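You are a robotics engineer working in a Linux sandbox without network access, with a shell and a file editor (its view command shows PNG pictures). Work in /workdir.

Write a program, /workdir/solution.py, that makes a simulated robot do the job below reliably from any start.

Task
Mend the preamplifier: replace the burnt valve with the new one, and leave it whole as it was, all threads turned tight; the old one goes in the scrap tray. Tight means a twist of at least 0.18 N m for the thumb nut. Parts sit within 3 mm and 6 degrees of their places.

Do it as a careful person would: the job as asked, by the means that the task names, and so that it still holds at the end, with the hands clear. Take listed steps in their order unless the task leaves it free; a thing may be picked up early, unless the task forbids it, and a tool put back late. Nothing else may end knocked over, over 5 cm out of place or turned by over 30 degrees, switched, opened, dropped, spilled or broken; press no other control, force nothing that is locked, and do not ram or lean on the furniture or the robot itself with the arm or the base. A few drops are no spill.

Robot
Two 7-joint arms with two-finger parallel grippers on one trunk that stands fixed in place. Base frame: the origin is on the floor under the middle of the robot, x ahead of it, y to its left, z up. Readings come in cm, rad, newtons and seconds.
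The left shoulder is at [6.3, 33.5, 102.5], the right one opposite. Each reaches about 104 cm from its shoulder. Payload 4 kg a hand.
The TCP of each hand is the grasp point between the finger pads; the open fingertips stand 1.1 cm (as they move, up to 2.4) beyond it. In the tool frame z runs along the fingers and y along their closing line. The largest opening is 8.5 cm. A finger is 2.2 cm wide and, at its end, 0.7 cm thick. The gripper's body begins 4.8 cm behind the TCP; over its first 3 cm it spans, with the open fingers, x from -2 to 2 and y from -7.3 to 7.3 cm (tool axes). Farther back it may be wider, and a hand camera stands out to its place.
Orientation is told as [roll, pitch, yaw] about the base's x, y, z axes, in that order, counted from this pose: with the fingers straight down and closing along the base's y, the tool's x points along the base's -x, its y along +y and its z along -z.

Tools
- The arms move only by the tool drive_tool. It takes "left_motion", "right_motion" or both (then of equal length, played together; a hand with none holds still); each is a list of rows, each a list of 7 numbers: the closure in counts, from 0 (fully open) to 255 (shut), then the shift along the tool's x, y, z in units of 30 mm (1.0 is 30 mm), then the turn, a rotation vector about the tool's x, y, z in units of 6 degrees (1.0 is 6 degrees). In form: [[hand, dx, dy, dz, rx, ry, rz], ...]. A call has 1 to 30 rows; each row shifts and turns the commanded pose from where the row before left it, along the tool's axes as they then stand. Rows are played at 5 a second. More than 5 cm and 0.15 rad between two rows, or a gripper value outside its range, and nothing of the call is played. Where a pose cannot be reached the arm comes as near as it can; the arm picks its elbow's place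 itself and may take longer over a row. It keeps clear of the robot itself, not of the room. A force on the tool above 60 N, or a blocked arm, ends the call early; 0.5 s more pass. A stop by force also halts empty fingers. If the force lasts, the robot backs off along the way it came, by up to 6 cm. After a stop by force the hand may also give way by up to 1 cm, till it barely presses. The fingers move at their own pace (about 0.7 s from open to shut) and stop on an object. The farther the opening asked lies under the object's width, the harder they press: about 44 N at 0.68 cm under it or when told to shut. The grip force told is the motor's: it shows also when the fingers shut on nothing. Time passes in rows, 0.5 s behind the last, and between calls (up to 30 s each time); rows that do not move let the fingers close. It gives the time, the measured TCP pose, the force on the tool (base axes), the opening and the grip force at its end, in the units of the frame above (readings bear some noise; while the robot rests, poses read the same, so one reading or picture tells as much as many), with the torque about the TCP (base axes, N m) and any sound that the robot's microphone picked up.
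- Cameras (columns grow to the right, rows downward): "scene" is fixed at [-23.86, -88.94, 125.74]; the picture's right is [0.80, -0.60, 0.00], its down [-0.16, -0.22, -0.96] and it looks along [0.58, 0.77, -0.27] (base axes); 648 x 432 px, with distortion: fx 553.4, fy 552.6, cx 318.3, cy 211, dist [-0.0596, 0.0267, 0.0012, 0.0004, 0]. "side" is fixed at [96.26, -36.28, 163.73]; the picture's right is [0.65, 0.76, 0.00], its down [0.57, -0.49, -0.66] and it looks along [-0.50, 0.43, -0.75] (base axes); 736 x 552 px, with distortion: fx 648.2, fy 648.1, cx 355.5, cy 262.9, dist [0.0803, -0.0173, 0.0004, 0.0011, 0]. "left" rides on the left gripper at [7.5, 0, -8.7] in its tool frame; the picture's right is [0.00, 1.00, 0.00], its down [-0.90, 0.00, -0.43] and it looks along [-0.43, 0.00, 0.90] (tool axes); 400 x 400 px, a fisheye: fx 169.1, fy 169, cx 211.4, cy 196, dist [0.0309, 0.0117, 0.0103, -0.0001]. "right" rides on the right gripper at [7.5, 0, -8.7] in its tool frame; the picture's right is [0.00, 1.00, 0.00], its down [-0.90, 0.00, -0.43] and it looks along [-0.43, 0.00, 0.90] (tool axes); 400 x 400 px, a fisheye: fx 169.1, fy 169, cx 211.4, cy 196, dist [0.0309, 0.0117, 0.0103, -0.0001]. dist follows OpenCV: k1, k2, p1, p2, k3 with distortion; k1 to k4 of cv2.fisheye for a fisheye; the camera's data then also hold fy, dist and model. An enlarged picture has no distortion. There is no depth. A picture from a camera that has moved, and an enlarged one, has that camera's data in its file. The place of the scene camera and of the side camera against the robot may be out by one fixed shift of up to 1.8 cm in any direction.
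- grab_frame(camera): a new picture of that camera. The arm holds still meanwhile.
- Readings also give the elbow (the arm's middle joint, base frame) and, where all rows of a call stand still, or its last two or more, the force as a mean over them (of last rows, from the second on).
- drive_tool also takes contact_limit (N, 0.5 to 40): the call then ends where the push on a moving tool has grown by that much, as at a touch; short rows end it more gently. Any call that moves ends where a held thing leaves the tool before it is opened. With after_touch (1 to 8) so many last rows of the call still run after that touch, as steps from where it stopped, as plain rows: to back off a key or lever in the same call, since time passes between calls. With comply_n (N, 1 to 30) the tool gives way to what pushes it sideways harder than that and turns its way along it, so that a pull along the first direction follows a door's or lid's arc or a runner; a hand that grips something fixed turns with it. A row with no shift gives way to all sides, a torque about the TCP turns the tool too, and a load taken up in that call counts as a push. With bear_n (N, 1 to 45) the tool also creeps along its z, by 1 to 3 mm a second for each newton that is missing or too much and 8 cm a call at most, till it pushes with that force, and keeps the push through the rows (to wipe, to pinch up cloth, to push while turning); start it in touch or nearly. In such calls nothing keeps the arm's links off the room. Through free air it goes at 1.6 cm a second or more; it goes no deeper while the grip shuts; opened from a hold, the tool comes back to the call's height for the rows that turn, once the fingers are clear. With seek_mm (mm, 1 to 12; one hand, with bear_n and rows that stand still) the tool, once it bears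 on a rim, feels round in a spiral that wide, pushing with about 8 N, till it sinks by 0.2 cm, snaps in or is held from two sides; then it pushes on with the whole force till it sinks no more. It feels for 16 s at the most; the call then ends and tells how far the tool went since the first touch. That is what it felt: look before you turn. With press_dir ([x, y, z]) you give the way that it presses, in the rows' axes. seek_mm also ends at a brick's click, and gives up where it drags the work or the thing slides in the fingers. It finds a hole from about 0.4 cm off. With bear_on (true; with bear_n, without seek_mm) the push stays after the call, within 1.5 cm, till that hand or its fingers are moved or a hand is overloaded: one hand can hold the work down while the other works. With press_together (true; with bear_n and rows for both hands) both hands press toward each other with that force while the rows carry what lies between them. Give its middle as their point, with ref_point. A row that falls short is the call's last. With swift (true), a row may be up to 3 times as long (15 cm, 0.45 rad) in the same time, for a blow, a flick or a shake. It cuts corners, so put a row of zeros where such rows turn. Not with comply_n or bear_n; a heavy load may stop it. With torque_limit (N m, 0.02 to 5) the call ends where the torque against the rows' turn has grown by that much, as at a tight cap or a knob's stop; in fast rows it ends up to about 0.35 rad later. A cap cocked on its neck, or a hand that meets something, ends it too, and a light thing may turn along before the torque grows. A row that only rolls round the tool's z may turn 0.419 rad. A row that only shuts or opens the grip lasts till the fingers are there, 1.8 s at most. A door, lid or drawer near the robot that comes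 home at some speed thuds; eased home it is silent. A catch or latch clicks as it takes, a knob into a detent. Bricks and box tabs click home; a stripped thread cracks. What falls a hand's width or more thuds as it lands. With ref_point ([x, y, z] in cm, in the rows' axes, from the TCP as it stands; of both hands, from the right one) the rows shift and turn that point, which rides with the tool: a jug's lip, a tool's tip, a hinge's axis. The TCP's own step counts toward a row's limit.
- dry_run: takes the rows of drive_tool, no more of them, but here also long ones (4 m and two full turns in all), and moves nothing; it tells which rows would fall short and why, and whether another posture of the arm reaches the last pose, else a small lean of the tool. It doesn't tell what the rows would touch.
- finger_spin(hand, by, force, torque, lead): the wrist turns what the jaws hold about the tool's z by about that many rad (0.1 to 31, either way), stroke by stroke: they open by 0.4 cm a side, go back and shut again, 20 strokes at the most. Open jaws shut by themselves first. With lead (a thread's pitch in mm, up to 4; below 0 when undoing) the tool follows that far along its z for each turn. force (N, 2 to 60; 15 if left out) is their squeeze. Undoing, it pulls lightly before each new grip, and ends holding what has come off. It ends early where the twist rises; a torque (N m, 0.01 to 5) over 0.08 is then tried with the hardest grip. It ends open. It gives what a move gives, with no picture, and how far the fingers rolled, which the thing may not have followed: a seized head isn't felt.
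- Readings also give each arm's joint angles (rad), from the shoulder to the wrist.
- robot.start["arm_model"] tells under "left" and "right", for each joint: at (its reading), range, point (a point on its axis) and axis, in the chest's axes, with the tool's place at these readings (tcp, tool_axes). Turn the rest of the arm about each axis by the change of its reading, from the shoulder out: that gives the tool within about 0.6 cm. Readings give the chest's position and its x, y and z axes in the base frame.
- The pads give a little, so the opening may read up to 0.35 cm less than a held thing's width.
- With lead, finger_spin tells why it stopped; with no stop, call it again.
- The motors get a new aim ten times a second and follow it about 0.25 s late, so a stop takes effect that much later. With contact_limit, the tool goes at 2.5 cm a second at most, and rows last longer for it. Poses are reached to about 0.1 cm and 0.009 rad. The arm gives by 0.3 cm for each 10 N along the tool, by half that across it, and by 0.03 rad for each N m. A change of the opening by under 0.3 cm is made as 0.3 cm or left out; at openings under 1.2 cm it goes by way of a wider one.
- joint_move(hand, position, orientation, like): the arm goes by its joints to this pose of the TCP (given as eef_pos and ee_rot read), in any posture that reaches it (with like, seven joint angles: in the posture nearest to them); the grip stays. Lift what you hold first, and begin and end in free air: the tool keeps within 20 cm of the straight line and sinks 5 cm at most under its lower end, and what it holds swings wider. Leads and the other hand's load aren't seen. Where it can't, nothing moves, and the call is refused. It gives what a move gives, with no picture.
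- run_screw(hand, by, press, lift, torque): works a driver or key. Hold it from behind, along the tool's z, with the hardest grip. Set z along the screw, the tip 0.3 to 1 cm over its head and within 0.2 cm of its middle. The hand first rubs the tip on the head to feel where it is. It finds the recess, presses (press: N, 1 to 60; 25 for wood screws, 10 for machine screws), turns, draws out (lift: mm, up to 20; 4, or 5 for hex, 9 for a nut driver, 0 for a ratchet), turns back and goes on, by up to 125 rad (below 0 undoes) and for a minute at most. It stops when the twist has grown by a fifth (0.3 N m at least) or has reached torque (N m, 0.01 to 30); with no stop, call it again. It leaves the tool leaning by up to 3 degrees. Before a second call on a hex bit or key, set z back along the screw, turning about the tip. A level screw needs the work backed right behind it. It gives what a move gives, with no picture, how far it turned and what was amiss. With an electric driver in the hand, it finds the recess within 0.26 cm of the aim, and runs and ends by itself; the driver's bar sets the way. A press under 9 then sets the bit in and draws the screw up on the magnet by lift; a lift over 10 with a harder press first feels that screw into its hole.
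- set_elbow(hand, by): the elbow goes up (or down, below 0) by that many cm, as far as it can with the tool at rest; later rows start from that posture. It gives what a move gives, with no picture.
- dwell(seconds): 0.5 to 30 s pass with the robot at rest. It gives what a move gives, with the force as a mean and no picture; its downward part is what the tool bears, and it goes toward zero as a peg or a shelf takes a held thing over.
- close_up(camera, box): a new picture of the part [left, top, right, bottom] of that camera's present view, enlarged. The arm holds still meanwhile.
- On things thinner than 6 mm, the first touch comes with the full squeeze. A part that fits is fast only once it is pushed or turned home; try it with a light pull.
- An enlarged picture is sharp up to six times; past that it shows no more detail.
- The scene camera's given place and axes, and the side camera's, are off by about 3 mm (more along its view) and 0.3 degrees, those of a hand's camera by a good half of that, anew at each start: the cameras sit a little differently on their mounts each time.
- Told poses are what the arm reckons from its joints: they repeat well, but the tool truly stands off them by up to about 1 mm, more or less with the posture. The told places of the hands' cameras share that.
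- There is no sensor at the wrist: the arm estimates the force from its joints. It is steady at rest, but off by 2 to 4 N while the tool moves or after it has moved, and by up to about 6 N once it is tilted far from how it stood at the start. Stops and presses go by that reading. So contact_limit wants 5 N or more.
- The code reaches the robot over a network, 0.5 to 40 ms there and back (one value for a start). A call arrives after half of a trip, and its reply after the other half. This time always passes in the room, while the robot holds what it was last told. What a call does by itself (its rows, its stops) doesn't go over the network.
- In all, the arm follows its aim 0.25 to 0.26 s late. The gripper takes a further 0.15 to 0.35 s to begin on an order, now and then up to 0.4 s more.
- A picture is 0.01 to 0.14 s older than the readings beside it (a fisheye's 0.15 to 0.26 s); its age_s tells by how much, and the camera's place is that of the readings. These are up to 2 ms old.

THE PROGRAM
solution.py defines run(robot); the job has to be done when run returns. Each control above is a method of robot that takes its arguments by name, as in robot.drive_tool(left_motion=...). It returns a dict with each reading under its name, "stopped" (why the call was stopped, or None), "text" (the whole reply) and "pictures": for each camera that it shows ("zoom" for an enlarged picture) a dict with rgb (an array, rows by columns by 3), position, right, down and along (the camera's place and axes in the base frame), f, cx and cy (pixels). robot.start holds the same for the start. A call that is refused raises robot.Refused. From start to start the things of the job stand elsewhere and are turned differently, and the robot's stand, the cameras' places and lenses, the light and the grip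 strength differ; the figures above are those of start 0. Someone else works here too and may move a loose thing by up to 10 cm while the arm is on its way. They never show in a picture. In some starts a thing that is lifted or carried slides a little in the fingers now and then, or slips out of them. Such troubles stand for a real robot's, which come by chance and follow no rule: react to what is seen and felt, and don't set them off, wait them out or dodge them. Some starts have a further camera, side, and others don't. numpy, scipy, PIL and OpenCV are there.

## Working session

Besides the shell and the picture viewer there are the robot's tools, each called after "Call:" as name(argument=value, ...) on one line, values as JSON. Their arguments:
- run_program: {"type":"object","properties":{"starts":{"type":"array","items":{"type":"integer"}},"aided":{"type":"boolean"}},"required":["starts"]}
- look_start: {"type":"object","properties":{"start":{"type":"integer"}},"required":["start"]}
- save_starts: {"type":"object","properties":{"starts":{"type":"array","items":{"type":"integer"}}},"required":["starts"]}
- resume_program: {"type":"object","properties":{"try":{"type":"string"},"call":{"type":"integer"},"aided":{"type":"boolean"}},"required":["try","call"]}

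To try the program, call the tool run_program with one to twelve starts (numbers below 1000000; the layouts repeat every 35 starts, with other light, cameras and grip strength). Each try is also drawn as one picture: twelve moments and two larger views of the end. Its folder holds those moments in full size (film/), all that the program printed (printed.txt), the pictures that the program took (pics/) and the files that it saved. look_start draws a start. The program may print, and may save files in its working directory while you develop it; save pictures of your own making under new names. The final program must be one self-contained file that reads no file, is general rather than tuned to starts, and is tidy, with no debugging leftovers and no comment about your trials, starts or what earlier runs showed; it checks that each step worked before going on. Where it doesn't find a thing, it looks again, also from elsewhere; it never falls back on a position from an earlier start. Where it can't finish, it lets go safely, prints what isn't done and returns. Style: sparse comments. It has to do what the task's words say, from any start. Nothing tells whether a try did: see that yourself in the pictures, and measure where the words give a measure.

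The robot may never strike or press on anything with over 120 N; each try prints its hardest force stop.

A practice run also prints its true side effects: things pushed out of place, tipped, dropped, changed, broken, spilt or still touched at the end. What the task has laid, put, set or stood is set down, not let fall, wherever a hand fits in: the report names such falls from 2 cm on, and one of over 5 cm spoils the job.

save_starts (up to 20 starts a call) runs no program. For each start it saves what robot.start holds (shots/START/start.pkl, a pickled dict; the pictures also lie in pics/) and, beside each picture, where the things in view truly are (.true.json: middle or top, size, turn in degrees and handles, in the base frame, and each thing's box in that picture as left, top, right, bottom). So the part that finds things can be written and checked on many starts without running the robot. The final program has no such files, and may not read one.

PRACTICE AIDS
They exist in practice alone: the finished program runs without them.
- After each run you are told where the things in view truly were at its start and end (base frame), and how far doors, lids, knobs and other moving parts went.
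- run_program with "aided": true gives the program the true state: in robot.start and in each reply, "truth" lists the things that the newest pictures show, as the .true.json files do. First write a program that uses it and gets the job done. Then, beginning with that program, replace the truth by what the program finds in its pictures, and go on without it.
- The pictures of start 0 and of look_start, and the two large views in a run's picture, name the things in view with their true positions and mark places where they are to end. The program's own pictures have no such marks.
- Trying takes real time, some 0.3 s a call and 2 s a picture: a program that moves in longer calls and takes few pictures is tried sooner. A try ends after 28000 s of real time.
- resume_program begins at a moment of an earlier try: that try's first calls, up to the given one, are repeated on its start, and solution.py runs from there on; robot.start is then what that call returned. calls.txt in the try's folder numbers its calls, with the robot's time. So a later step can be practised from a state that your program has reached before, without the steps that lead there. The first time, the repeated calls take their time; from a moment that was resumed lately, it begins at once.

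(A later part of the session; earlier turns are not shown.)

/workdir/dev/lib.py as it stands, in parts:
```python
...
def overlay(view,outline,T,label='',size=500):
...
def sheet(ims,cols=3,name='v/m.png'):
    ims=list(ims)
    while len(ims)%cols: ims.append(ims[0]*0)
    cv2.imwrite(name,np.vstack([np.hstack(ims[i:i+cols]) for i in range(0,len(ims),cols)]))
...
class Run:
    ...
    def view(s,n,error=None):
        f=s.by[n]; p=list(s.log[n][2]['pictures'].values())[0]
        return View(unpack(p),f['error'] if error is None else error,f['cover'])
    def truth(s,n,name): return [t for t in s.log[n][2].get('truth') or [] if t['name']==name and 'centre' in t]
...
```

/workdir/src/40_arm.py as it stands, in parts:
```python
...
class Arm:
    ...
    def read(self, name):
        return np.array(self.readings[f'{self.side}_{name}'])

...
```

```bash
cd /workdir; cat dev/lg.py; ls runs runs/019_start0 | head -80; python dev/lg.py 019_start0 | cut -c1-220 | head -150
```

```text
import sys,re
# lg.py run [from to] [all]
L=open('runs/%s/printed.txt'%sys.argv[1]).read().split('\n'); lo,hi=(int(sys.argv[2]),int(sys.argv[3])) if len(sys.argv)>3 else (0,9999); n=0
for l in L:
    m=re.search(r'#(\d+)',l)
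    if m: n=int(m[1])
    if not l.strip() or not lo<=n<=hi: continue
    if l.startswith('   #') and sys.argv[-1]!='all' and not re.search('stopped|heard|bear',l): continue
    l=re.sub(r' t-?0\.0,-?0\.0','',l); l=re.sub(r' y-?0\.00','',l); l=l.replace(', ',',').replace(' tilt0','').replace('contact_limit','cl').replace("'",'')
    if sys.argv[-1]!='all': l=re.sub(r' q\[.*?\]','',l)
    print(l.strip()[:230])
runs:
002_start1
004_start4
005_start0
006_start0
007_start0
008_start0
009_start0
010_start0
012_start0
013_start0
014_start0
015_start0
016_start0
017_start0
018_start0
019_start0

runs/019_start0:
calls.txt
film
film.png
fit_0009.jpg
fit_0013.jpg
fit_0014.jpg
fit_0018.jpg
fit_0019.jpg
fit_0023.jpg
fit_0024.jpg
fit_0028.jpg
fit_0029.jpg
fit_0033.jpg
fit_0034.jpg
fit_0041.jpg
fit_0042.jpg
fit_0046.jpg
fit_0047.jpg
fit_0051.jpg
fit_0052.jpg
fit_0056.jpg
fit_0057.jpg
fit_0061.jpg
fit_0062.jpg
fit_0069.jpg
fit_0072.jpg
fit_0091.jpg
fit_0094.jpg
fit_0109.jpg
fit_0121.jpg
fit_0124.jpg
fit_0144.jpg
fit_0154.jpg
fit_0158.jpg
fit_0172.jpg
fit_0182.jpg
fit_0186.jpg
fit_0201.jpg
fit_0210.jpg
fit_0216.jpg
fit_0220.jpg
fit_0234.jpg
fit_0238.jpg
fit_0252.jpg
fit_0256.jpg
fit_0271.jpg
fit_0275.jpg
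fit_0276.jpg
fit_0282.jpg
fit_0300.jpg
fit_0305.jpg
fit_0319.jpg
fit_0320.jpg
fit_0321.jpg
fit_0325.jpg
fit_0329.jpg
fit_0343.jpg
fit_0347.jpg
fit_0361.jpg
fit_0362.jpg
fit_0363.jpg
fit #9 fit_amplifier [54.87,4.55,77.15] y-89.84 share [0.92,0.45,0.41] moved [0.48,0.86,0.15] y-1.84 | inA [0.05,-0.03,0.25] y0.16
fit #13 calibrate [54.59,12.47,92.31] y-89.84 share [0.7,0.69,0.65] moved [0.28,-0.26,0.6] | thumb nut err[-0.31,-0.33,0.91]
fit #14 calibrate [54.78,-3.49,91.9] y-89.84 share [0.83,0.83,0.36] moved [-0.16,-0.12,0.19] | thumb nut err[-0.12,0.11,0.5]
fit #18 calibrate [54.91,12.5,92.27] y-89.84 share [0.84,0.84,0.82] moved [0.25,0.06,0.56] | thumb nut err[0.01,-0.3,0.87]
fit #19 calibrate [54.89,-3.57,91.73] y-89.84 share [0.92,0.92,0.34] moved [-0.09,-0.0,0.03] | thumb nut err[-0.01,0.03,0.33]
fit #23 calibrate [55.2,12.39,92.34] y-89.84 share [0.86,0.86,0.7] moved [0.36,0.35,0.64] | thumb nut err[0.3,-0.41,0.94]
fit #24 calibrate [55.03,-3.63,91.79] y-89.84 share [0.92,0.92,0.25] moved [-0.02,0.14,0.09] | thumb nut err[0.13,-0.03,0.39]
fit #28 calibrate [55.46,12.6,92.12] y-89.84 share [0.78,0.68,0.43] moved [0.15,0.61,0.42] | thumb nut err[0.56,-0.2,0.72]
fit #29 calibrate [55.24,-3.52,91.79] y-89.84 share [0.9,0.9,0.43] moved [-0.13,0.35,0.09] | thumb nut err[0.34,0.08,0.39]
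fit #33 calibrate [54.98,12.91,92.05] y-89.84 share [0.89,0.35,0.27] moved [-0.17,0.13,0.35] | thumb nut err[0.08,0.11,0.65]
fit #34 calibrate [55.02,-3.43,91.81] y-89.84 share [0.84,0.84,0.84] moved [-0.23,0.12,0.1] | thumb nut err[0.12,0.17,0.41]
CAL left [-0.045 -0.033  0.35 ] [-0.0009  0.0009  0.0005] [54.95,4.65,76.87] y-89.91
fit #41 calibrate [54.96,13.22,90.94] y-89.91 share [0.8,0.78,0.75] moved [-0.37,0.02,-0.48] | thumb nut err[0.06,0.42,-0.46]
fit #42 calibrate [54.97,-3.49,91.38] y-89.91 share [0.94,0.94,0.41] moved [-0.06,0.01,-0.04] | thumb nut err[0.07,0.11,-0.02]
fit #46 calibrate [55.12,12.71,91.7] y-89.91 share [0.78,0.76,0.62] moved [0.14,0.18,0.28] | thumb nut err[0.22,-0.09,0.3]
fit #47 calibrate [55.02,-3.4,91.44] y-89.91 share [0.89,0.89,0.88] moved [-0.15,0.06,0.02] | thumb nut err[0.12,0.2,0.04]
fit #51 calibrate [55.11,12.78,92.01] y-89.91 share [0.79,0.79,0.26] moved [0.07,0.17,0.59] | thumb nut err[0.21,-0.02,0.61]
fit #52 calibrate [54.98,-3.29,91.52] y-89.91 share [0.9,0.9,0.9] moved [-0.26,0.01,0.1] | thumb nut err[0.08,0.31,0.12]
fit #56 calibrate [54.81,12.77,91.57] y-89.91 share [0.88,0.88,0.86] moved [0.08,-0.13,0.15] | thumb nut err[-0.09,-0.03,0.17]
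fit #57 calibrate [54.88,-3.54,91.3] y-89.91 share [0.85,0.83,0.83] moved [-0.02,-0.09,-0.12] | thumb nut err[-0.02,0.06,-0.1]
fit #61 calibrate [54.74,12.73,91.62] y-89.91 share [0.8,0.79,0.78] moved [0.12,-0.2,0.2] | thumb nut err[-0.16,-0.07,0.22]
fit #62 calibrate [54.91,-3.48,91.35] y-89.91 share [0.73,0.72,0.64] moved [-0.08,-0.06,-0.07] | thumb nut err[0.01,0.12,-0.05]
CAL right [ 0.044  0.081 -0.206] [-0.0004  0.0004 -0.0005] [54.94,4.7,76.85] y-90.03
Done: find the amplifier.
fit #69 sight [54.98,12.89,91.45] y-90.03 share [0.77,0.77,0.35] moved [0.01,0.04,0.04] | thumb nut err[0.08,0.09,0.05]
fit #72 sight [55.0,12.87,91.45] y-90.03 share [0.69,0.69,0.33] moved [0.02,0.02,0.0] | thumb nut err[0.1,0.07,0.05]
#83 l finge n0 {by: -31} p[54.92,12.88,93.52] w3.84 F[-2.8,-1.5,-0.2] stopped=it turns too hard,or the strokes slip,at about 0.67 N m fingers rolled=-5.742
#84 l finge n0 {by: -31} p[54.92,12.81,93.6] w3.84 F[-2.7,0.5,0.5] stopped=it turns too hard,or the strokes slip,at about 0.65 N m fingers rolled=-5.725
Trouble: the left nut does not come off.
fit #91 sight [54.95,13.11,91.46] y-90.03 share [0.62,0.46,0.34] moved [-0.24,-0.05,0.01] | thumb nut err[0.05,0.31,-0.54]
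fit #94 sight [54.97,13.17,91.44] y-90.03 share [0.6,0.6,0.5] moved [-0.06,0.02,-0.01] | thumb nut err[0.07,0.37,-0.56]
#102 l finge n0 {by: -31} p[55.29,12.79,93.1] w2.51 F[-2.2,1.2,-1.6] stopped=it has come off its thread and is still held fingers rolled=-4.538
fit #109 sight_load [55.75,24.4,94.43] y-30.24 t5.9,-3.6 share [0.66,0.62,0.55] moved [-0.1,-0.02,0.15] t-6.8,-0.0 | thumb nut err[-0.55,0.3,-0.77]
Done: take off the left nut.
fit #121 sight [54.97,-3.53,91.42] y-90.03 share [0.77,0.76,0.31] moved [0.03,0.04,0.02] | thumb nut err[-0.03,0.07,0.02]
fit #124 sight [54.99,-3.55,91.46] y-90.03 share [0.76,0.76,0.33] moved [0.02,0.02,0.04] | thumb nut err[-0.01,0.05,0.06]
#136 l finge n0 {by: -31} p[54.91,-3.62,94.0] w2.39 F[0.4,-0.3,-2.0] stopped=it has come off its thread and is still held fingers rolled=-6.021
fit #144 sight_load [56.22,33.23,94.44] y-0.30 t-3.2,0.2 share [0.71,0.7,0.67] moved [0.11,-0.05,0.12] t3.1,0.0 | thumb nut err[0.12,0.03,0.14] tilt1
#147 l drive n12 {cl: 6.0} p[55.86,33.25,80.0] w2.39 F[-1.8,-0.1,1.4] stopped=stopped in row 10 (left hand): the force on the tool changed by as much as was asked; the commanded pose now lies on the rows line,as far alon
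Done: take off the right nut.
fit #154 sight [54.98,4.66,89.78] y-89.84 share [0.93,0.93,0.62] moved [0.04,0.05,-0.02] y0.19 | valve cage err[-0.02,0.06,-0.02]
fit #158 sight [55.01,4.65,89.76] y-89.79 share [0.92,0.92,0.61] moved [0.0,0.03,-0.03] y0.06 | valve cage err[0.01,0.05,-0.04]
fit #172 sight_load [50.73,28.66,101.86] y-90.16 t-0.0,0.5 share [0.86,0.86,0.86] moved [0.02,-0.06,0.08] y-0.21 t0.5,-0.0 | valve cage err[0.03,-0.04,-0.24]
#175 l drive n12 {cl: 6.0} p[50.56,28.62,85.5] w5.61 F[0.1,-1.2,-2.1] stopped=stopped in row 12 (left hand): the force on the tool changed by as much as was asked; the commanded pose now lies on the rows line,as far alon
Done: take off the cage.
fit #182 sight [54.97,4.66,89.41] y-89.78 share [0.84,0.84,0.29] moved [0.04,0.03,0.06] y0.26 | clamp bar err[-0.03,0.06,0.01]
fit #186 sight [55.0,4.64,89.45] y-89.76 share [0.82,0.82,0.23] moved [0.02,0.03,0.04] y0.02 | clamp bar err[-0.0,0.04,0.05]
fit #201 sight_load [60.45,28.69,93.85] y-90.18 t-0.0,0.9 share [0.81,0.77,0.61] moved [-0.07,-0.02,-0.06] y-0.03 t0.9,-0.0 | clamp bar err[0.05,0.09,0.05] tilt1
#204 l drive n12 {cl: 6.0} p[60.34,28.59,79.41] w3.41 F[-0.7,0.7,-0.4] stopped=stopped in row 11 (left hand): the force on the tool changed by as much as was asked; the commanded pose now lies on the rows line,as far alo
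Done: take off the clamp bar.
fit #210 fit_amplifier [54.97,4.67,76.82] y-89.76 share [0.85,0.85,0.46] moved [0.03,0.03,-0.03] y0.28 | inA [-0.07,-0.03,-0.08] y0.24
Done: find the burnt valve.
fit #216 sight [54.97,0.17,88.83] y-89.76 share [0.85,0.85,0.59] moved [0.0,-0.02,0.02] | burnt valve err[-0.03,0.07,-0.07]
fit #220 sight [54.99,0.16,88.86] y-89.76 share [0.77,0.77,0.5] moved [0.01,0.02,0.02] | burnt valve err[-0.01,0.06,-0.04]
#229 l drive n8  p[54.97,0.17,90.24] w2.79 F[0.4,1.7,-0.9] heard=pop
fit #234 sight [53.33,-22.5,79.88] y-89.86 share [0.98,0.98,0.75] moved [0.0,0.01,0.03] y0.17 | scrap tray err[-0.07,0.1,-0.02]
fit #238 sight_load [52.57,-19.93,99.39] y-72.35 t-12.6,40.0 share [0.72,0.69,0.68] moved [0.21,-0.08,-0.25] t-3.0,-0.0 | burnt valve err[-0.93,2.87,-0.91] tilt50
#241 l drive n12 {cl: 6.0} p[52.89,-21.21,81.5] w2.79 F[-2.6,2.4,0.8] stopped=stopped in row 12 (left hand): the force on the tool changed by as much as was asked; the commanded pose now lies on the rows line,as far alon
Done: put the burnt valve in the tray.
fit #252 sight [61.29,-12.8,84.75] y90.24 share [0.81,0.81,0.62] moved [0.0,0.04,-0.0] | valve err[-0.11,0.1,-0.05]
fit #256 sight [61.29,-12.8,84.73] y90.24 share [0.71,0.65,0.65] moved [-0.01,0.0,-0.02] | valve err[-0.11,0.1,-0.07]
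fit #271 sight_load [55.02,0.45,100.86] y90.19 t0.1,2.3 share [0.75,0.74,0.7] moved [0.17,-0.03,-0.07] t-2.3,-0.1 | valve err[-0.08,0.25,-0.04]
fit #275 fit_amplifier [54.79,4.8,76.9] y-90.04 share [0.8,0.8] moved [-0.13,-0.18,0.08] y-0.28 | inA [-0.2,-0.21,0.0] y-0.04
fit #276 sight_target [54.92,0.23,82.2] y-90.04 share [0.97,0.97] moved [0.07,0.13,0.0] | inA [4.37,-0.08,5.3] y-0.04
fit #282 sight_load [54.96,0.18,90.79] y90.24 t0.0,0.3 share [0.73,0.69,0.68] moved [-0.05,0.01,0.11] | valve err[-0.04,0.18,-0.21] tilt2
#288 r drive n14 {cl: 6.0} p[54.94,0.06,87.32] w2.79 F[1.4,-1.5,-0.2] stopped=stopped in row 14 (right hand): the force on the tool changed by as much as was asked; the commanded pose now lies on the rows line,as far alo
#289 r drive n10 {bear_n: 28} p[54.94,0.12,87.16] w2.79 F[-6.6,-8.3,28.0] heard=snap
Done: plug in the new valve.
fit #300 sight [60.34,28.68,77.71] y-90.31 share [0.85,0.85] moved [-0.0,-0.0,0.06] y-0.02 | clamp bar err[0.04,0.08,0.01]
fit #305 sight [60.37,28.64,77.74] y-90.31 share [0.85,0.85,0.53] moved [0.04,0.03,0.03] y-0.01 | clamp bar err[0.07,0.04,0.04]
fit #319 fit_amplifier [54.92,4.7,76.86] y-89.58 share [0.79,0.79] moved [0.1,0.13,-0.04] y0.46 | inA [-0.1,-0.08,-0.04] y0.42
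fit #320 sight_target [54.86,12.9,91.26] y-89.58 share [0.0] moved [0.0,0.0,0.0] | inA [-8.3,-0.14,14.36] y0.42
fit #321 sight_target [55.01,-3.5,91.26] y-89.58 share [0.92,0.92] moved [0.0,0.03,-0.0] | inA [8.1,0.01,14.36] y0.42
fit #325 sight_load [55.0,4.64,93.78] y-89.15 t0.2,-0.4 share [0.84,0.84,0.49] moved [0.07,-0.04,0.09] y-0.13 t-0.6,-0.1 | clamp bar err[0.0,-0.06,-0.12]
fit #329 sight_load [54.94,4.72,92.65] y-89.63 t0.4,-0.2 share [0.85,0.85] moved [0.02,-0.01,0.02] y-0.04 t-0.2,-0.0 | clamp bar err[0.04,-0.08,-0.15] tilt1
#335 l drive n20 {cl: 6.0} p[54.95,4.7,91.14] w3.41 F[-1.1,1.2,-0.2] stopped=stopped in row 20 (left hand): the force on the tool changed by as much as was asked; the commanded pose now lies on the rows line,as far along
Done: put back the clamp bar.
fit #343 sight [50.62,28.68,85.79] y-89.92 share [0.99,0.99,0.58] moved [-0.06,0.0,-0.01] y-0.28 | valve cage err[0.02,0.08,-0.01]
fit #347 sight [50.65,28.66,85.77] y-89.90 share [0.98,0.98,0.34] moved [0.03,0.03,-0.01] y0.02 | valve cage err[0.05,0.06,-0.03]
fit #361 fit_amplifier [54.97,4.72,76.81] y-89.58 share [0.8,0.8,0.24] moved [-0.03,0.04,-0.05] y-0.11 | inA [-0.12,-0.03,-0.09] y0.42
fit #362 sight_target [54.91,12.92,91.21] y-89.58 share [0.0] moved [0.0,0.0,0.0] | inA [-8.32,-0.09,14.31] y0.42
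fit #363 sight_target [55.01,-3.47,91.21] y-89.58 share [0.96,0.96] moved [-0.0,-0.02,-0.0] | inA [8.07,0.01,14.31] y0.42
fit #367 sight_load [54.97,4.65,101.81] y-89.77 t0.2,0.5 share [0.9,0.9,0.47] moved [0.04,-0.03,0.15] y-0.02 t0.5,0.0 | valve cage err[0.07,-0.05,-0.19]
fit #371 sight_load [54.94,4.71,92.64] y-89.29 t-0.3,-0.6 share [0.9,0.9,0.59] moved [0.0,-0.02,-0.01] y-0.07 t-0.5,-0.0 | valve cage err[0.04,-0.09,-0.36] tilt1
#377 l drive n18 {cl: 6.0} p[54.92,4.77,89.47] w5.61 F[-0.1,1.6,-3.5] stopped=stopped in row 18 (left hand): the force on the tool changed by as much as was asked; the commanded pose now lies on the rows line,as far alon
Done: put back the cage.
fit #385 sight [56.68,23.89,78.49] y-29.65 share [0.81,0.48,0.23] moved [0.67,0.03,0.04] | thumb nut err[-0.02,0.09,-0.01]
fit #390 sight [57.44,23.79,78.48] y-29.65 share [0.16,0.15,0.14] moved [0.71,0.29,-0.01] | thumb nut err[-6.56,-3.91,-0.02]
Trouble: the left nut was not found.
fit #395 sight [55.96,24.41,78.5] y-29.65 share [0.07,0.07,0.07] moved [-0.88,0.09,0.0] | thumb nut err[-8.04,-3.29,-0.0]
Trouble: the left nut was not found.
fit #399 sight [56.79,22.79,78.5] y-29.65 share [0.08,0.07,0.07] moved [0.64,-0.91,0.0] | thumb nut err[-7.21,-4.91,-0.0]
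Trouble: the left nut was not found.
fit #403 sight [55.99,23.75,78.5] y-29.65 share [0.09,0.09,0.07] moved [-0.53,-0.46,0.0] | thumb nut err[-8.01,-3.95,-0.0]
Trouble: the left nut was not found.
fit #407 sight [56.01,22.91,78.49] y-29.65 share [0.12,0.08,0.07] moved [-0.1,-1.18,-0.0] | thumb nut err[-7.99,-4.79,-0.01]
Trouble: the left nut was not found.
Not done: screw on the left nut; screw on the right nut
calls 411 real 1559
```

```bash
cd /workdir && R=runs/019_start0 && python dev/mont.py v/m.png 4 420 $R/fit_0009.jpg $R/fit_0019.jpg $R/fit_0072.jpg $R/fit_0109.jpg $R/fit_0144.jpg $R/fit_0256.jpg $R/fit_0271.jpg $R/fit_0282.jpg $R/fit_0320.jpg $R/fit_0321.jpg $R/fit_0385.jpg $R/fit_0390.jpg; cat dev/mont.py; python - <<'E'
exec(open('/workdir/dev/lib.py').read())
r=Run('019_start0')
for n in (385,390):
    print(n,[ (t['centre'],t.get('yaw'),t.get('tilt')) for t in r.truth(n,'thumb nut')])
print(r.log[390][2]['pictures']['zoom'].keys(), r.view(390).rgb.shape)
for i in range(384,391): print(i, r.log[i][0], r.log[i][2]['time_s'], r.log[i][2]['left_eef_pos'], r.log[i][2].get('heard'))
E
```

```text
import sys,cv2,numpy as np
# usage: mont.py out cols size files...
out,cols,size=sys.argv[1],int(sys.argv[2]),int(sys.argv[3]); ims=[]
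for f in sys.argv[4:]:
    im=cv2.imread(f); s=size/max(im.shape[:2]); im=cv2.resize(im,None,fx=s,fy=s,interpolation=cv2.INTER_CUBIC if s>1 else cv2.INTER_AREA)
    cv2.putText(im,f.split('/')[-1][:-4],(3,14),0,.5,(0,255,255),1); ims.append(im)
H=max(i.shape[0] for i in ims); W=max(i.shape[1] for i in ims)
rows=-(-len(ims)//cols); M=np.zeros((H*rows,W*cols,3),np.uint8)
for k,im in enumerate(ims): M[k//cols*H:k//cols*H+im.shape[0],k%cols*W:k%cols*W+im.shape[1]]=im
cv2.imwrite(out,M)
385 [([56.7, 23.8, 77.7], 43.0, 0), ([55.7, 33.2, 77.7], -23.0, 0)]
390 [([64.0, 27.7, 77.7], 42.0, 0), ([55.7, 33.2, 77.7], -23.0, 0)]
dict_keys(['position', 'right', 'down', 'along', 'f', 'cx', 'cy', 'age_s', 'rgb']) (400, 400, 3)
384 dwell 1268.2 [56.12, 24.18, 97.23] NoneTraceback (most recent call last):
  File "<stdin>", line 6, in <module>
KeyError: 'time_s'
```

View /workdir/v/m.png

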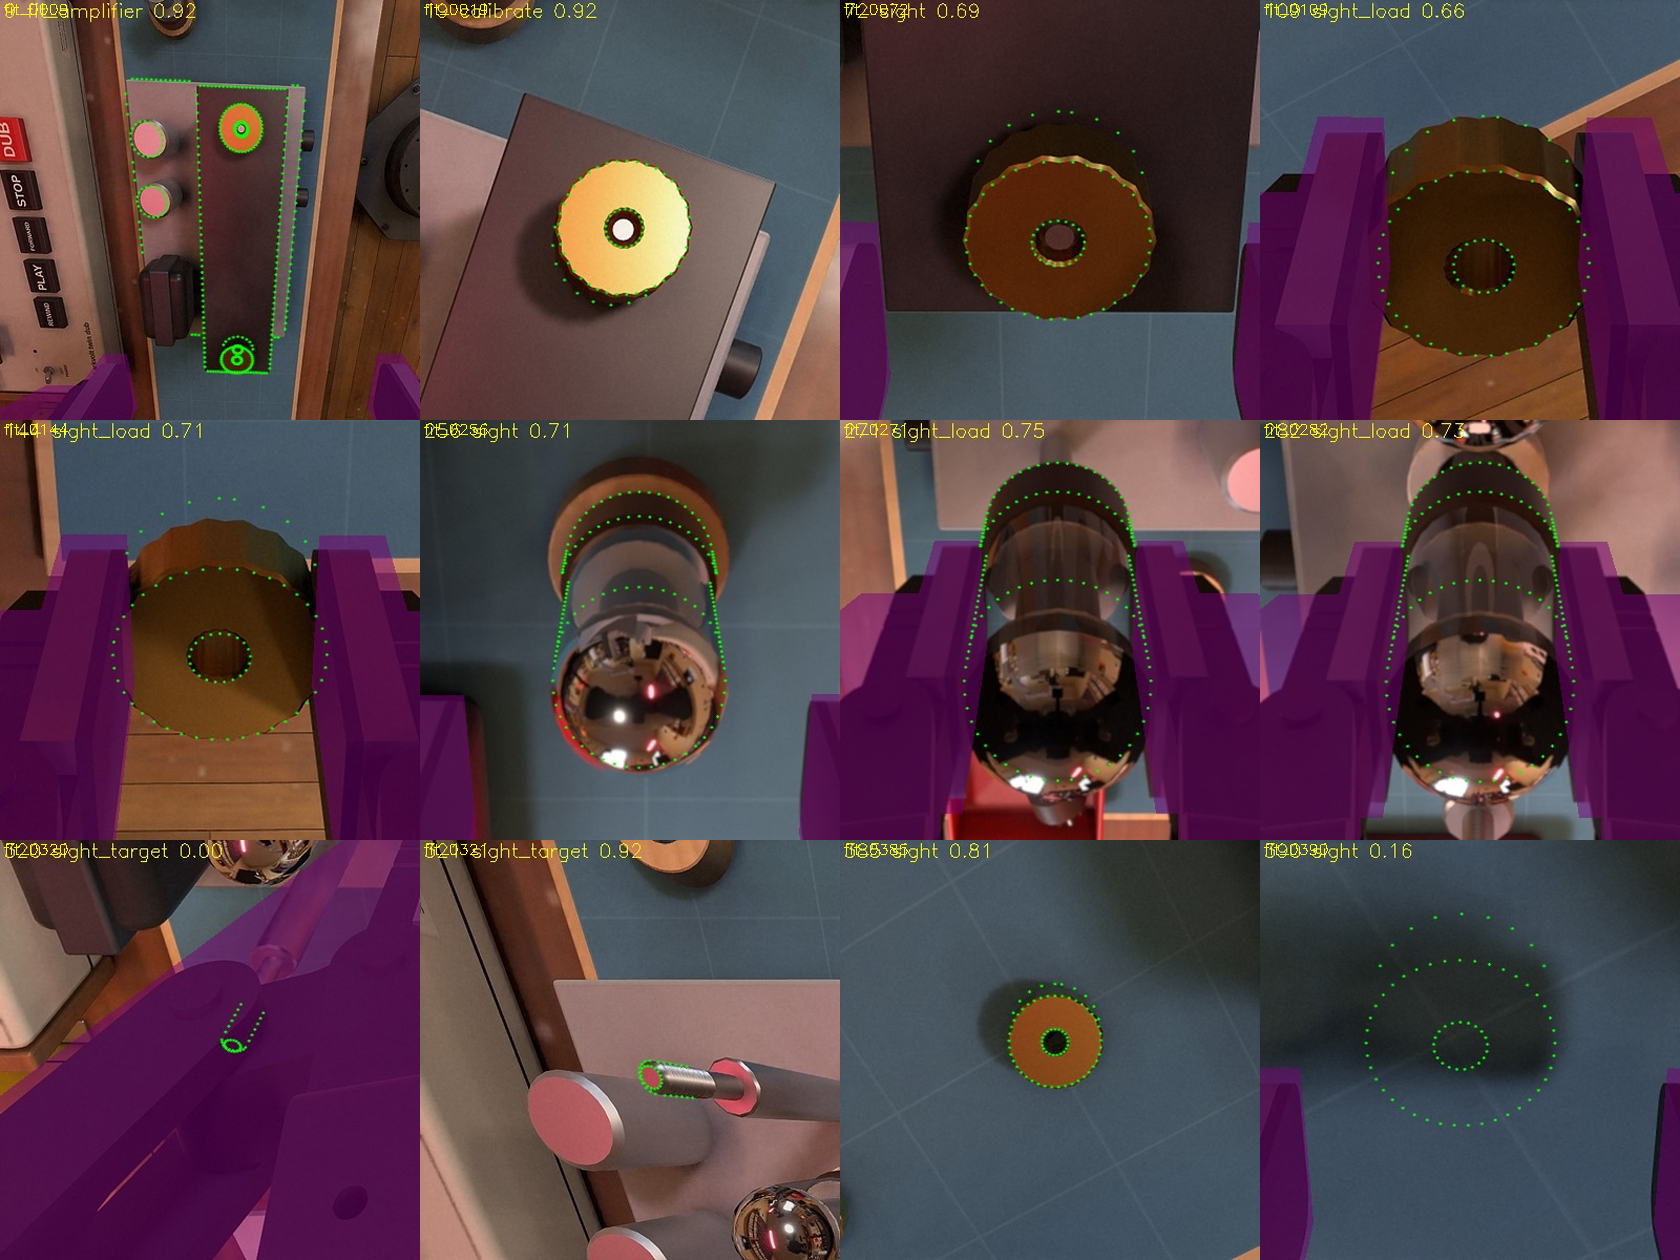

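```bash
cd /workdir && python dev/lg.py 019_start0 66 140 all | cut -c1-200; python - <<'E'
exec(open('/workdir/dev/lib.py').read())
r=Run('019_start0')
for n in (79,83,102,136): print(n, r.log[n][2]['text'][:900],'\n')
E
```

```text
#66 l drive n5  p[54.98,12.79,97.36] w8.53 F[-1.6,0.9,-1.7] q[0.3,0.6,-0.2,1.3,0.1,1.3,1.1]
#67 l drive n1  p[55.02,12.83,97.32] w4.43 F[-1.3,0.5,-0.2] q[0.3,0.6,-0.2,1.3,0.1,1.3,1.1]
fit #69 sight [54.98,12.89,91.45] y-90.03 share [0.77,0.77,0.35] moved [0.01,0.04,0.04] | thumb nut err[0.08,0.09,0.05]
#70 l drive n1  p[54.92,12.84,95.04] w4.43 F[-2.1,-0.5,-0.3] q[0.3,0.6,-0.2,1.3,0.1,1.2,1.1]
fit #72 sight [55.0,12.87,91.45] y-90.03 share [0.69,0.69,0.33] moved [0.02,0.02,0.0] | thumb nut err[0.1,0.07,0.05]
#73 l drive n1  p[55.0,12.94,95.05] w4.43 F[-0.9,0.1,-0.6] q[0.3,0.6,-0.2,1.3,0.1,1.2,1.1]
#74 l drive n6 {cl: 8.0} p[54.99,12.86,92.47] w4.43 F[-0.6,-0.3,1.0] q[0.3,0.6,-0.2,1.4,0.1,1.1,1.1]
#75 l drive n1  p[54.98,12.9,92.57] w4.43 F[-1.6,0.2,2.3] q[0.3,0.6,-0.2,1.4,0.1,1.1,1.1]
#76 l drive n1  p[54.99,12.89,92.57] w4.43 F[-1.5,0.2,2.3] q[0.3,0.6,-0.2,1.4,0.1,1.1,1.1]
#77 l drive n1  p[55.01,12.83,92.56] w4.43 F[-1.5,0.6,-0.3] q[0.3,0.6,-0.2,1.4,0.1,1.1,1.1]
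#78 l drive n1  p[55.01,12.83,92.57] w4.43 F[-1.3,0.8,0.1] q[0.3,0.6,-0.2,1.4,0.1,1.1,1.1]
#79 l drive n1  p[55.0,12.82,92.56] w4.43 F[-2.4,0.1,0.0] q[0.3,0.6,-0.2,1.4,0.1,1.1,1.1]
#80 l finge n0 {by: -31} p[54.89,12.84,92.9] w3.88 F[-0.4,1.5,-0.2] q[0.8,0.7,0.8,1.4,-0.5,1.3,-3.0] fingers rolled=-13.963
#81 l finge n0 {by: -31} p[54.92,12.84,93.14] w3.88 F[0.2,0.7,0.6] q[0.8,0.7,0.7,1.4,-0.5,1.2,-3.0] fingers rolled=-12.566
#82 l finge n0 {by: -31} p[54.92,12.8,93.44] w3.88 F[1.7,0.0,-1.8] q[0.8,0.7,0.8,1.4,-0.5,1.2,-3.0] fingers rolled=-12.566
#83 l finge n0 {by: -31} p[54.92,12.88,93.52] w3.84 F[-2.8,-1.5,-0.2] q[0.2,0.6,-0.3,1.4,0.2,1.2,0.6] stopped=it turns too hard,or the strokes slip,at about 0.67 N m fingers rolled=-5.742
#84 l finge n0 {by: -31} p[54.92,12.81,93.6] w3.84 F[-2.7,0.5,0.5] q[0.6,0.6,0.4,1.4,-0.2,1.2,-1.5] stopped=it turns too hard,or the strokes slip,at about 0.65 N m fingers rolled=-5.725
#85 l finge n0 {by: -31} p[54.93,12.74,93.72] w3.84 F[-2.8,0.1,-0.1] q[0.7,0.7,0.6,1.4,-0.4,1.2,-1.3] fingers rolled=-5.882
Trouble: the left nut does not come off.
#86 l drive n1  p[54.93,12.74,93.72] w4.65 F[-2.7,0.1,-0.2] q[0.7,0.7,0.6,1.4,-0.4,1.2,-1.3]
#87 l drive n1  p[54.87,12.74,95.32] w4.65 F[-2.6,-0.8,-2.3] q[0.7,0.6,0.6,1.4,-0.4,1.3,-1.3]
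#88 l drive n21  p[55.06,12.91,97.25] w4.65 F[-2.0,-1.0,-0.1] q[0.3,0.6,-0.1,1.3,0.0,1.3,1.1]
#89 l drive n1  p[55.02,12.87,97.22] w4.65 F[-2.0,-0.1,0.3] q[0.3,0.6,-0.1,1.3,0.0,1.3,1.2]
fit #91 sight [54.95,13.11,91.46] y-90.03 share [0.62,0.46,0.34] moved [-0.24,-0.05,0.01] | thumb nut err[0.05,0.31,-0.54]
#92 l drive n1  p[54.93,13.11,95.08] w4.65 F[-0.7,0.9,-1.0] q[0.3,0.6,-0.1,1.4,0.1,1.2,1.2]
fit #94 sight [54.97,13.17,91.44] y-90.03 share [0.6,0.6,0.5] moved [-0.06,0.02,-0.01] | thumb nut err[0.07,0.37,-0.56]
#95 l drive n1  p[55.02,13.14,95.04] w4.65 F[-2.1,0.8,0.1] q[0.3,0.6,-0.1,1.3,0.1,1.2,1.1]
#96 l drive n5 {cl: 8.0} p[54.99,13.14,92.55] w4.65 F[-1.0,0.4,0.7] q[0.3,0.6,-0.1,1.4,0.0,1.1,1.2]
#97 l drive n1  p[54.86,13.2,92.56] w4.65 F[-1.5,0.6,0.3] q[0.3,0.6,-0.1,1.4,0.1,1.1,1.1]
#98 l drive n1  p[54.97,13.12,92.56] w4.65 F[0.0,0.2,-0.3] q[0.3,0.6,-0.1,1.4,0.1,1.1,1.1]
#99 l drive n1  p[55.02,13.2,92.55] w4.65 F[-0.4,-0.6,-0.4] q[0.3,0.6,-0.1,1.4,0.0,1.1,1.2]
#100 l drive n1  p[54.98,13.18,92.54] w4.65 F[-2.8,-0.2,-0.5] q[0.3,0.6,-0.1,1.4,0.1,1.1,1.2]
#101 l drive n1  p[54.98,13.17,92.55] w4.65 F[-2.9,-0.1,-0.5] q[0.3,0.6,-0.1,1.4,0.1,1.1,1.2]
#102 l finge n0 {by: -31} p[55.29,12.79,93.1] w2.51 F[-2.2,1.2,-1.6] q[0.9,0.8,1.0,1.4,-0.6,1.3,-2.9] stopped=it has come off its thread and is still held fingers rolled=-4.538
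#103 l drive n1  p[55.28,12.79,93.08] w2.51 F[-2.1,1.2,-1.6] q[0.9,0.8,1.0,1.4,-0.6,1.3,-2.9]
#104 l drive n4  p[55.3,12.68,94.57] w2.51 F[-0.4,1.7,-1.8] q[0.9,0.8,1.0,1.4,-0.6,1.4,-2.9]
#105 l drive n1  p[55.3,12.76,95.74] w2.51 F[0.2,-1.1,-0.4] q[0.9,0.7,1.0,1.3,-0.6,1.4,-2.9]
#106 l drive n25  p[55.92,24.19,95.69] w2.51 F[-0.7,-1.2,0.6] q[0.3,0.5,0.1,1.4,-0.1,1.2,0.4]
#107 l drive n1  p[55.95,24.27,95.65] w2.51 F[0.1,0.9,-0.3] q[0.3,0.5,0.1,1.4,-0.1,1.2,0.4]
fit #109 sight_load [55.75,24.4,94.43] y-30.24 t5.9,-3.6 share [0.66,0.62,0.55] moved [-0.1,-0.02,0.15] t-6.8,-0.0 | thumb nut err[-0.55,0.3,-0.77]
#110 l drive n1  p[55.96,24.25,95.97] w2.51 F[-0.7,-0.5,-0.4] q[0.3,0.5,0.1,1.4,-0.1,1.2,0.4]
#111 l drive n1  p[55.98,24.09,95.81] w2.51 F[-1.0,0.6,-0.4] q[0.2,0.5,0.1,1.6,-0.1,1.0,0.5]
#112 l drive n30 {cl: 8.0} p[56.01,24.16,81.29] w2.51 F[-1.7,1.1,-0.6] q[0.2,0.7,0.1,1.7,-0.2,0.6,0.5]
#113 l drive n1  p[56.01,24.18,81.19] w2.51 F[-0.6,-0.6,0.2] q[0.2,0.7,0.1,1.7,-0.2,0.6,0.5]
#114 l drive n11 {cl: 6.0} p[56.15,24.13,79.4] w2.51 F[-3.2,0.9,5.3] q[0.2,0.7,0.1,1.7,-0.2,0.6,0.5]
#115 l drive n1  p[56.15,24.13,79.41] w4.40 F[-1.6,0.8,-0.2] q[0.2,0.7,0.1,1.7,-0.2,0.6,0.5]
#116 l drive n5  p[56.04,24.11,95.06] w4.40 F[-0.3,1.0,-0.9] q[0.2,0.5,0.1,1.6,-0.1,1.0,0.5]
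Done: take off the left nut.
#117 l drive n1  p[56.03,24.06,95.42] w4.40 F[-1.3,-0.7,-0.5] q[0.2,0.5,0.1,1.6,-0.1,1.0,0.5]
#118 l drive n9  p[54.96,-3.57,97.25] w4.40 F[-1.0,0.6,-2.5] q[0.6,0.8,-0.1,0.9,0.1,1.4,0.9]
#119 l drive n1  p[54.94,-3.39,97.35] w4.40 F[-1.2,0.5,-1.3] q[0.6,0.8,-0.1,0.9,0.1,1.4,0.9]
fit #121 sight [54.97,-3.53,91.42] y-90.03 share [0.77,0.76,0.31] moved [0.03,0.04,0.02] | thumb nut err[-0.03,0.07,0.02]
#122 l drive n1  p[54.95,-3.58,95.08] w4.40 F[-0.9,-0.8,0.3] q[0.6,0.8,-0.1,1.0,0.1,1.4,0.9]
fit #124 sight [54.99,-3.55,91.46] y-90.03 share [0.76,0.76,0.33] moved [0.02,0.02,0.04] | thumb nut err[-0.01,0.05,0.06]
#125 l drive n1  p[55.0,-3.51,95.04] w4.40 F[-2.5,0.8,0.4] q[0.6,0.8,-0.1,1.0,0.1,1.4,0.9]
#126 l drive n5 {cl: 8.0} p[54.96,-3.62,92.5] w4.40 F[-2.3,0.2,0.6] q[0.6,0.8,-0.1,1.0,0.1,1.3,0.9]
#127 l drive n1  p[55.01,-3.51,92.6] w4.40 F[-2.0,1.0,0.9] q[0.6,0.8,-0.1,1.0,0.1,1.3,0.9]
#128 l drive n1  p[55.02,-3.5,92.62] w4.40 F[-1.9,0.9,0.8] q[0.6,0.8,-0.1,1.0,0.1,1.3,0.9]
#129 l drive n1  p[54.99,-3.54,92.52] w4.40 F[-1.0,0.5,1.8] q[0.6,0.8,-0.1,1.0,0.1,1.3,0.9]
#130 l drive n1  p[54.99,-3.54,92.52] w4.40 F[-0.9,0.6,1.9] q[0.6,0.8,-0.1,1.0,0.1,1.3,0.9]
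#131 l drive n1  p[54.99,-3.54,92.53] w4.40 F[-0.9,0.6,2.0] q[0.6,0.8,-0.1,1.0,0.1,1.3,0.9]
#132 l finge n0 {by: -31} p[54.96,-3.58,92.87] w3.88 F[-0.6,1.6,0.0] q[0.9,0.8,0.6,1.0,-0.5,1.4,-2.8] fingers rolled=-13.439
#133 l finge n0 {by: -31} p[54.9,-3.57,93.12] w3.88 F[-1.8,0.3,0.1] q[0.9,0.8,0.6,1.0,-0.4,1.4,-2.8] fingers rolled=-12.566
#134 l finge n0 {by: -31} p[54.94,-3.61,93.4] w3.88 F[0.8,-1.1,-0.9] q[0.9,0.8,0.5,1.0,-0.4,1.4,-2.8] fingers rolled=-12.566
#135 l finge n0 {by: -31} p[54.95,-3.57,93.39] w3.84 F[-0.8,-0.1,-0.2] q[0.7,0.8,0.2,1.0,-0.1,1.3,-1.3] fingers rolled=-4.346
#136 l finge n0 {by: -31} p[54.91,-3.62,94.0] w2.39 F[0.4,-0.3,-2.0] q[0.7,0.8,0.1,1.0,-0.1,1.3,-1.0] stopped=it has come off its thread and is still held fingers rolled=-6.021
#137 l drive n1  p[54.91,-3.62,93.99] w2.39 F[0.4,-0.4,-2.0] q[0.7,0.8,0.1,1.0,-0.1,1.3,-1.0]
#138 l drive n4  p[54.88,-3.61,95.52] w2.39 F[-0.8,0.7,-0.3] q[0.7,0.8,0.1,1.0,-0.1,1.4,-1.0]
#139 l drive n1  p[54.89,-3.6,95.63] w2.39 F[-1.4,-0.7,0.1] q[0.7,0.8,0.1,1.0,-0.1,1.4,-1.0]
#140 l drive n1  p[54.89,-3.6,95.66] w2.39 F[-1.5,-1.1,0.0] q[0.7,0.8,0.1,1.0,-0.1,1.4,-1.0]
79 time_s: 97.5
left_eef_pos: [55.0, 12.82, 92.56]
left_ee_rot: [0.0, 0.001, 1.573]
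left_force: [-2.4, 0.1, 0.0]
left_ft_torque: [-0.03, -0.3, -0.1]
left_gripper_width: 4.43
left_grip_force: 0.0
left_joint angles: [0.286, 0.632, -0.176, 1.377, 0.113, 1.143, 1.093]
left_elbow: [29.89, 26.5, 136.52]
right_eef_pos: [50.26, -39.48, 115.5]
right_ee_rot: [-0.002, 0.0, -2.143]
right_force: [1.4, -1.5, -1.2]
right_ft_torque: [0.22, 0.11, -0.05]
right_gripper_width: 8.53
right_grip_force: 0.1
right_joint angles: [-0.175, 0.332, -0.04, 1.105, 0.012, 1.707, 1.136]
right_elbow: [19.4, -35.91, 142.29]
left joints allow a turn about the tool's z of: [2.618, -4.887]
chest position: [-0.0, -0.01, 102.47]
chest axes: [[1.0, 0.0, 0.0], [0.0, 1.0, 0.0], [0.0, 0.0, 1.0]] 

83 time_s: 387.3
left_eef_pos: [54.92, 12.88, 93.52]
left_ee_rot: [0.006, -0.003, 2.012]
left_force: [-2.8, -1.5, -0.2]
left_mean force: [-2.82, -1.52, -0.2]
left_ft_torque: [0.13, -0.31, -0.07]
left_gripper_width: 3.84
left_grip_force: 0.0
left_joint angles: [0.239, 0.632, -0.26, 1.356, 0.164, 1.18, 0.616]
left_elbow: [30.21, 27.7, 136.49]
right_eef_pos: [50.26, -39.48, 115.5]
right_ee_rot: [-0.002, 0.0, -2.143]
right_force: [1.9, -1.7, -1.7]
right_mean force: [1.82, -1.62, -1.7]
right_ft_torque: [0.22, 0.27, -0.08]
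right_gripper_width: 8.53
right_grip_force: 0.1
right_joint angles: [-0.175, 0.332, -0.042, 1.105, 0.012, 1.707, 1.136]
right_elbow: [19.4, -35.91, 142.29]
chest position: [-0.0, -0.01, 102.47]
chest axes: [[1.0, 0.0, 0.0], [0.0, 1.0, 0.0], [0.0, 0.0, 1.0]]
fingers rolled: -5.742
strokes: 8
stopped: it turns too hard, or the strokes slip, at about 0.67 N m 

102 time_s: 563.0
left_eef_pos: [55.29, 12.79, 93.1]
left_ee_rot: [0.002, 0.0, -0.175]
left_force: [-2.2, 1.2, -1.6]
left_ft_torque: [-0.16, -0.3, -0.18]
left_gripper_width: 2.51
left_grip_force: 43.7
left_joint angles: [0.902, 0.771, 0.981, 1.388, -0.641, 1.318, -2.866]
left_elbow: [25.01, 10.19, 132.3]
right_eef_pos: [50.26, -39.48, 115.5]
right_ee_rot: [-0.002, 0.0, -2.143]
right_force: [0.6, -0.6, -0.9]
right_ft_torque: [-0.03, 0.32, -0.21]
right_gripper_width: 8.53
right_grip_force: 0.1
right_joint angles: [-0.176, 0.332, -0.042, 1.105, 0.012, 1.707, 1.136]
right_elbow: [19.4, -35.91, 142.29]
chest position: [-0.0, -0.01, 102.47]
chest axes: [[1.0, 0.0, 0.0], [0.0, 1.0, 0.0], [0.0, 0.0, 1.0]]
fingers rolled: -4.538
strokes: 2
stopped: it has come off its thread and is still held 

136 time_s: 949.7
left_eef_pos: [54.91, -3.62, 94.0]
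left_ee_rot: [0.007, 0.024, -2.754]
left_force: [0.4, -0.3, -2.0]
left_ft_torque: [-0.01, 0.07, -0.11]
left_gripper_width: 2.39
left_grip_force: 43.4
left_joint angles: [0.693, 0.791, 0.101, 1.011, -0.058, 1.325, -0.997]
left_elbow: [29.39, 14.3, 131.98]
right_eef_pos: [50.26, -39.48, 115.5]
right_ee_rot: [-0.002, 0.0, -2.143]
right_force: [0.9, -1.1, -1.5]
right_ft_torque: [0.04, 0.34, -0.13]
right_gripper_width: 8.53
right_grip_force: 0.1
right_joint angles: [-0.176, 0.332, -0.044, 1.105, 0.012, 1.707, 1.136]
right_elbow: [19.4, -35.91, 142.29]
chest position: [-0.0, -0.01, 102.47]
chest axes: [[1.0, 0.0, 0.0], [0.0, 1.0, 0.0], [0.0, 0.0, 1.0]]
fingers rolled: -6.021
strokes: 10
stopped: it has come off its thread and is still held 
```

```bash
cd /workdir && cat dev/t9.py | head -60; python - <<'E'
exec(open('/workdir/dev/lib.py').read())
r=Run('019_start0')
sheet([overlay(r.view(n),None,None,str(n),560) for n in (216,220,238,256,271,282)],3)
E
```

```text
exec(open('dev/lib.py').read())
r=Run('019_start0')
print('valves')
for n in (216,220,252,256):
    v=r.view(n); T=r.by[n]['F'].copy(); T[:3,3]=[54.97,.15,88.87] if n<250 else [61.3,-12.8,84.75]; eye=apply(inv(T),v.eye)
    zs=np.arange(-7.5,-1,.02)
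    print(n,'r1.55',peaks(zs,[score(v,ring(1.55,z,facing=eye),T) for z in zs],5),'| r1.4',peaks(zs,[score(v,ring(1.4,z,facing=eye),T) for z in zs],5))
    rs=np.arange(1.1,1.7,.01); print('   dome r',peaks(rs,[score(v,dome(eye,q),T) for q in rs]),'flank',peaks(rs,[score(v,flanks(eye,q,-5,-1.5),T) for q in rs]))
print('nuts')
for n in (69,72,121,124,385,109,144):
    v=r.view(n); T=r.by[n]['P']; eye=apply(inv(T),v.eye)
    zs=np.arange(-2,-.4,.02); rs=np.arange(1.1,1.45,.005); hs=np.arange(.25,.5,.005)
    print(n,'low',peaks(zs,[score(v,ring(1.27,z,facing=eye),T,1.5) for z in zs],2),'| near',peaks(rs,[score(v,ring(q,facing=eye),T,1.5) for q in rs],2),'| far',peaks(rs,[score(v,ring(q,facing=-eye),T,1.5) for q in rs],2),
      '| hole near',peaks(hs,[score(v,ring(q,facing=eye),T) for q in hs],2),'far',peaks(hs,[score(v,ring(q,facing=-eye),T) for q in hs],2))
print('caps')
for n in (6,210,275,319,361):
  if n in r.by:
    v=r.view(n); T=r.by[n]['F'].copy()
    T=shift(54.95,4.66,76.85)@yawed(np.radians(-89.9)) if n>10 else T
    for x in (3,7.5):
        F,s=matches([v],lambda e:ring(1.2),T@shift(x,7.2,9),(.4,.4,0,0,0,0))[0]; rs=np.arange(1,1.6,.01)
        print(n,np.round((inv(T)@F)[:3,3],2),round(s,2),peaks(rs,[score(v,ring(q),F) for q in rs],2))
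    ys=np.arange(-.6,.6,.02)
    print('   front',peaks(ys-5,[score(v,line((-11,y-5,4),(11,y-5,4)),T) for y in ys],2),'back',peaks(ys+10,[score(v,line((-11,y+10,4),(11,y+10,4)),T) for y in ys],2),'right',peaks(ys+12,[score(v,line((y+12,-4,4),(y+12,9,4)),T) for y in ys],2),'left',peaks(ys-12,[score(v,line((y-12,-4,4),(y-12,9,4)),T) for y in ys],2))
```

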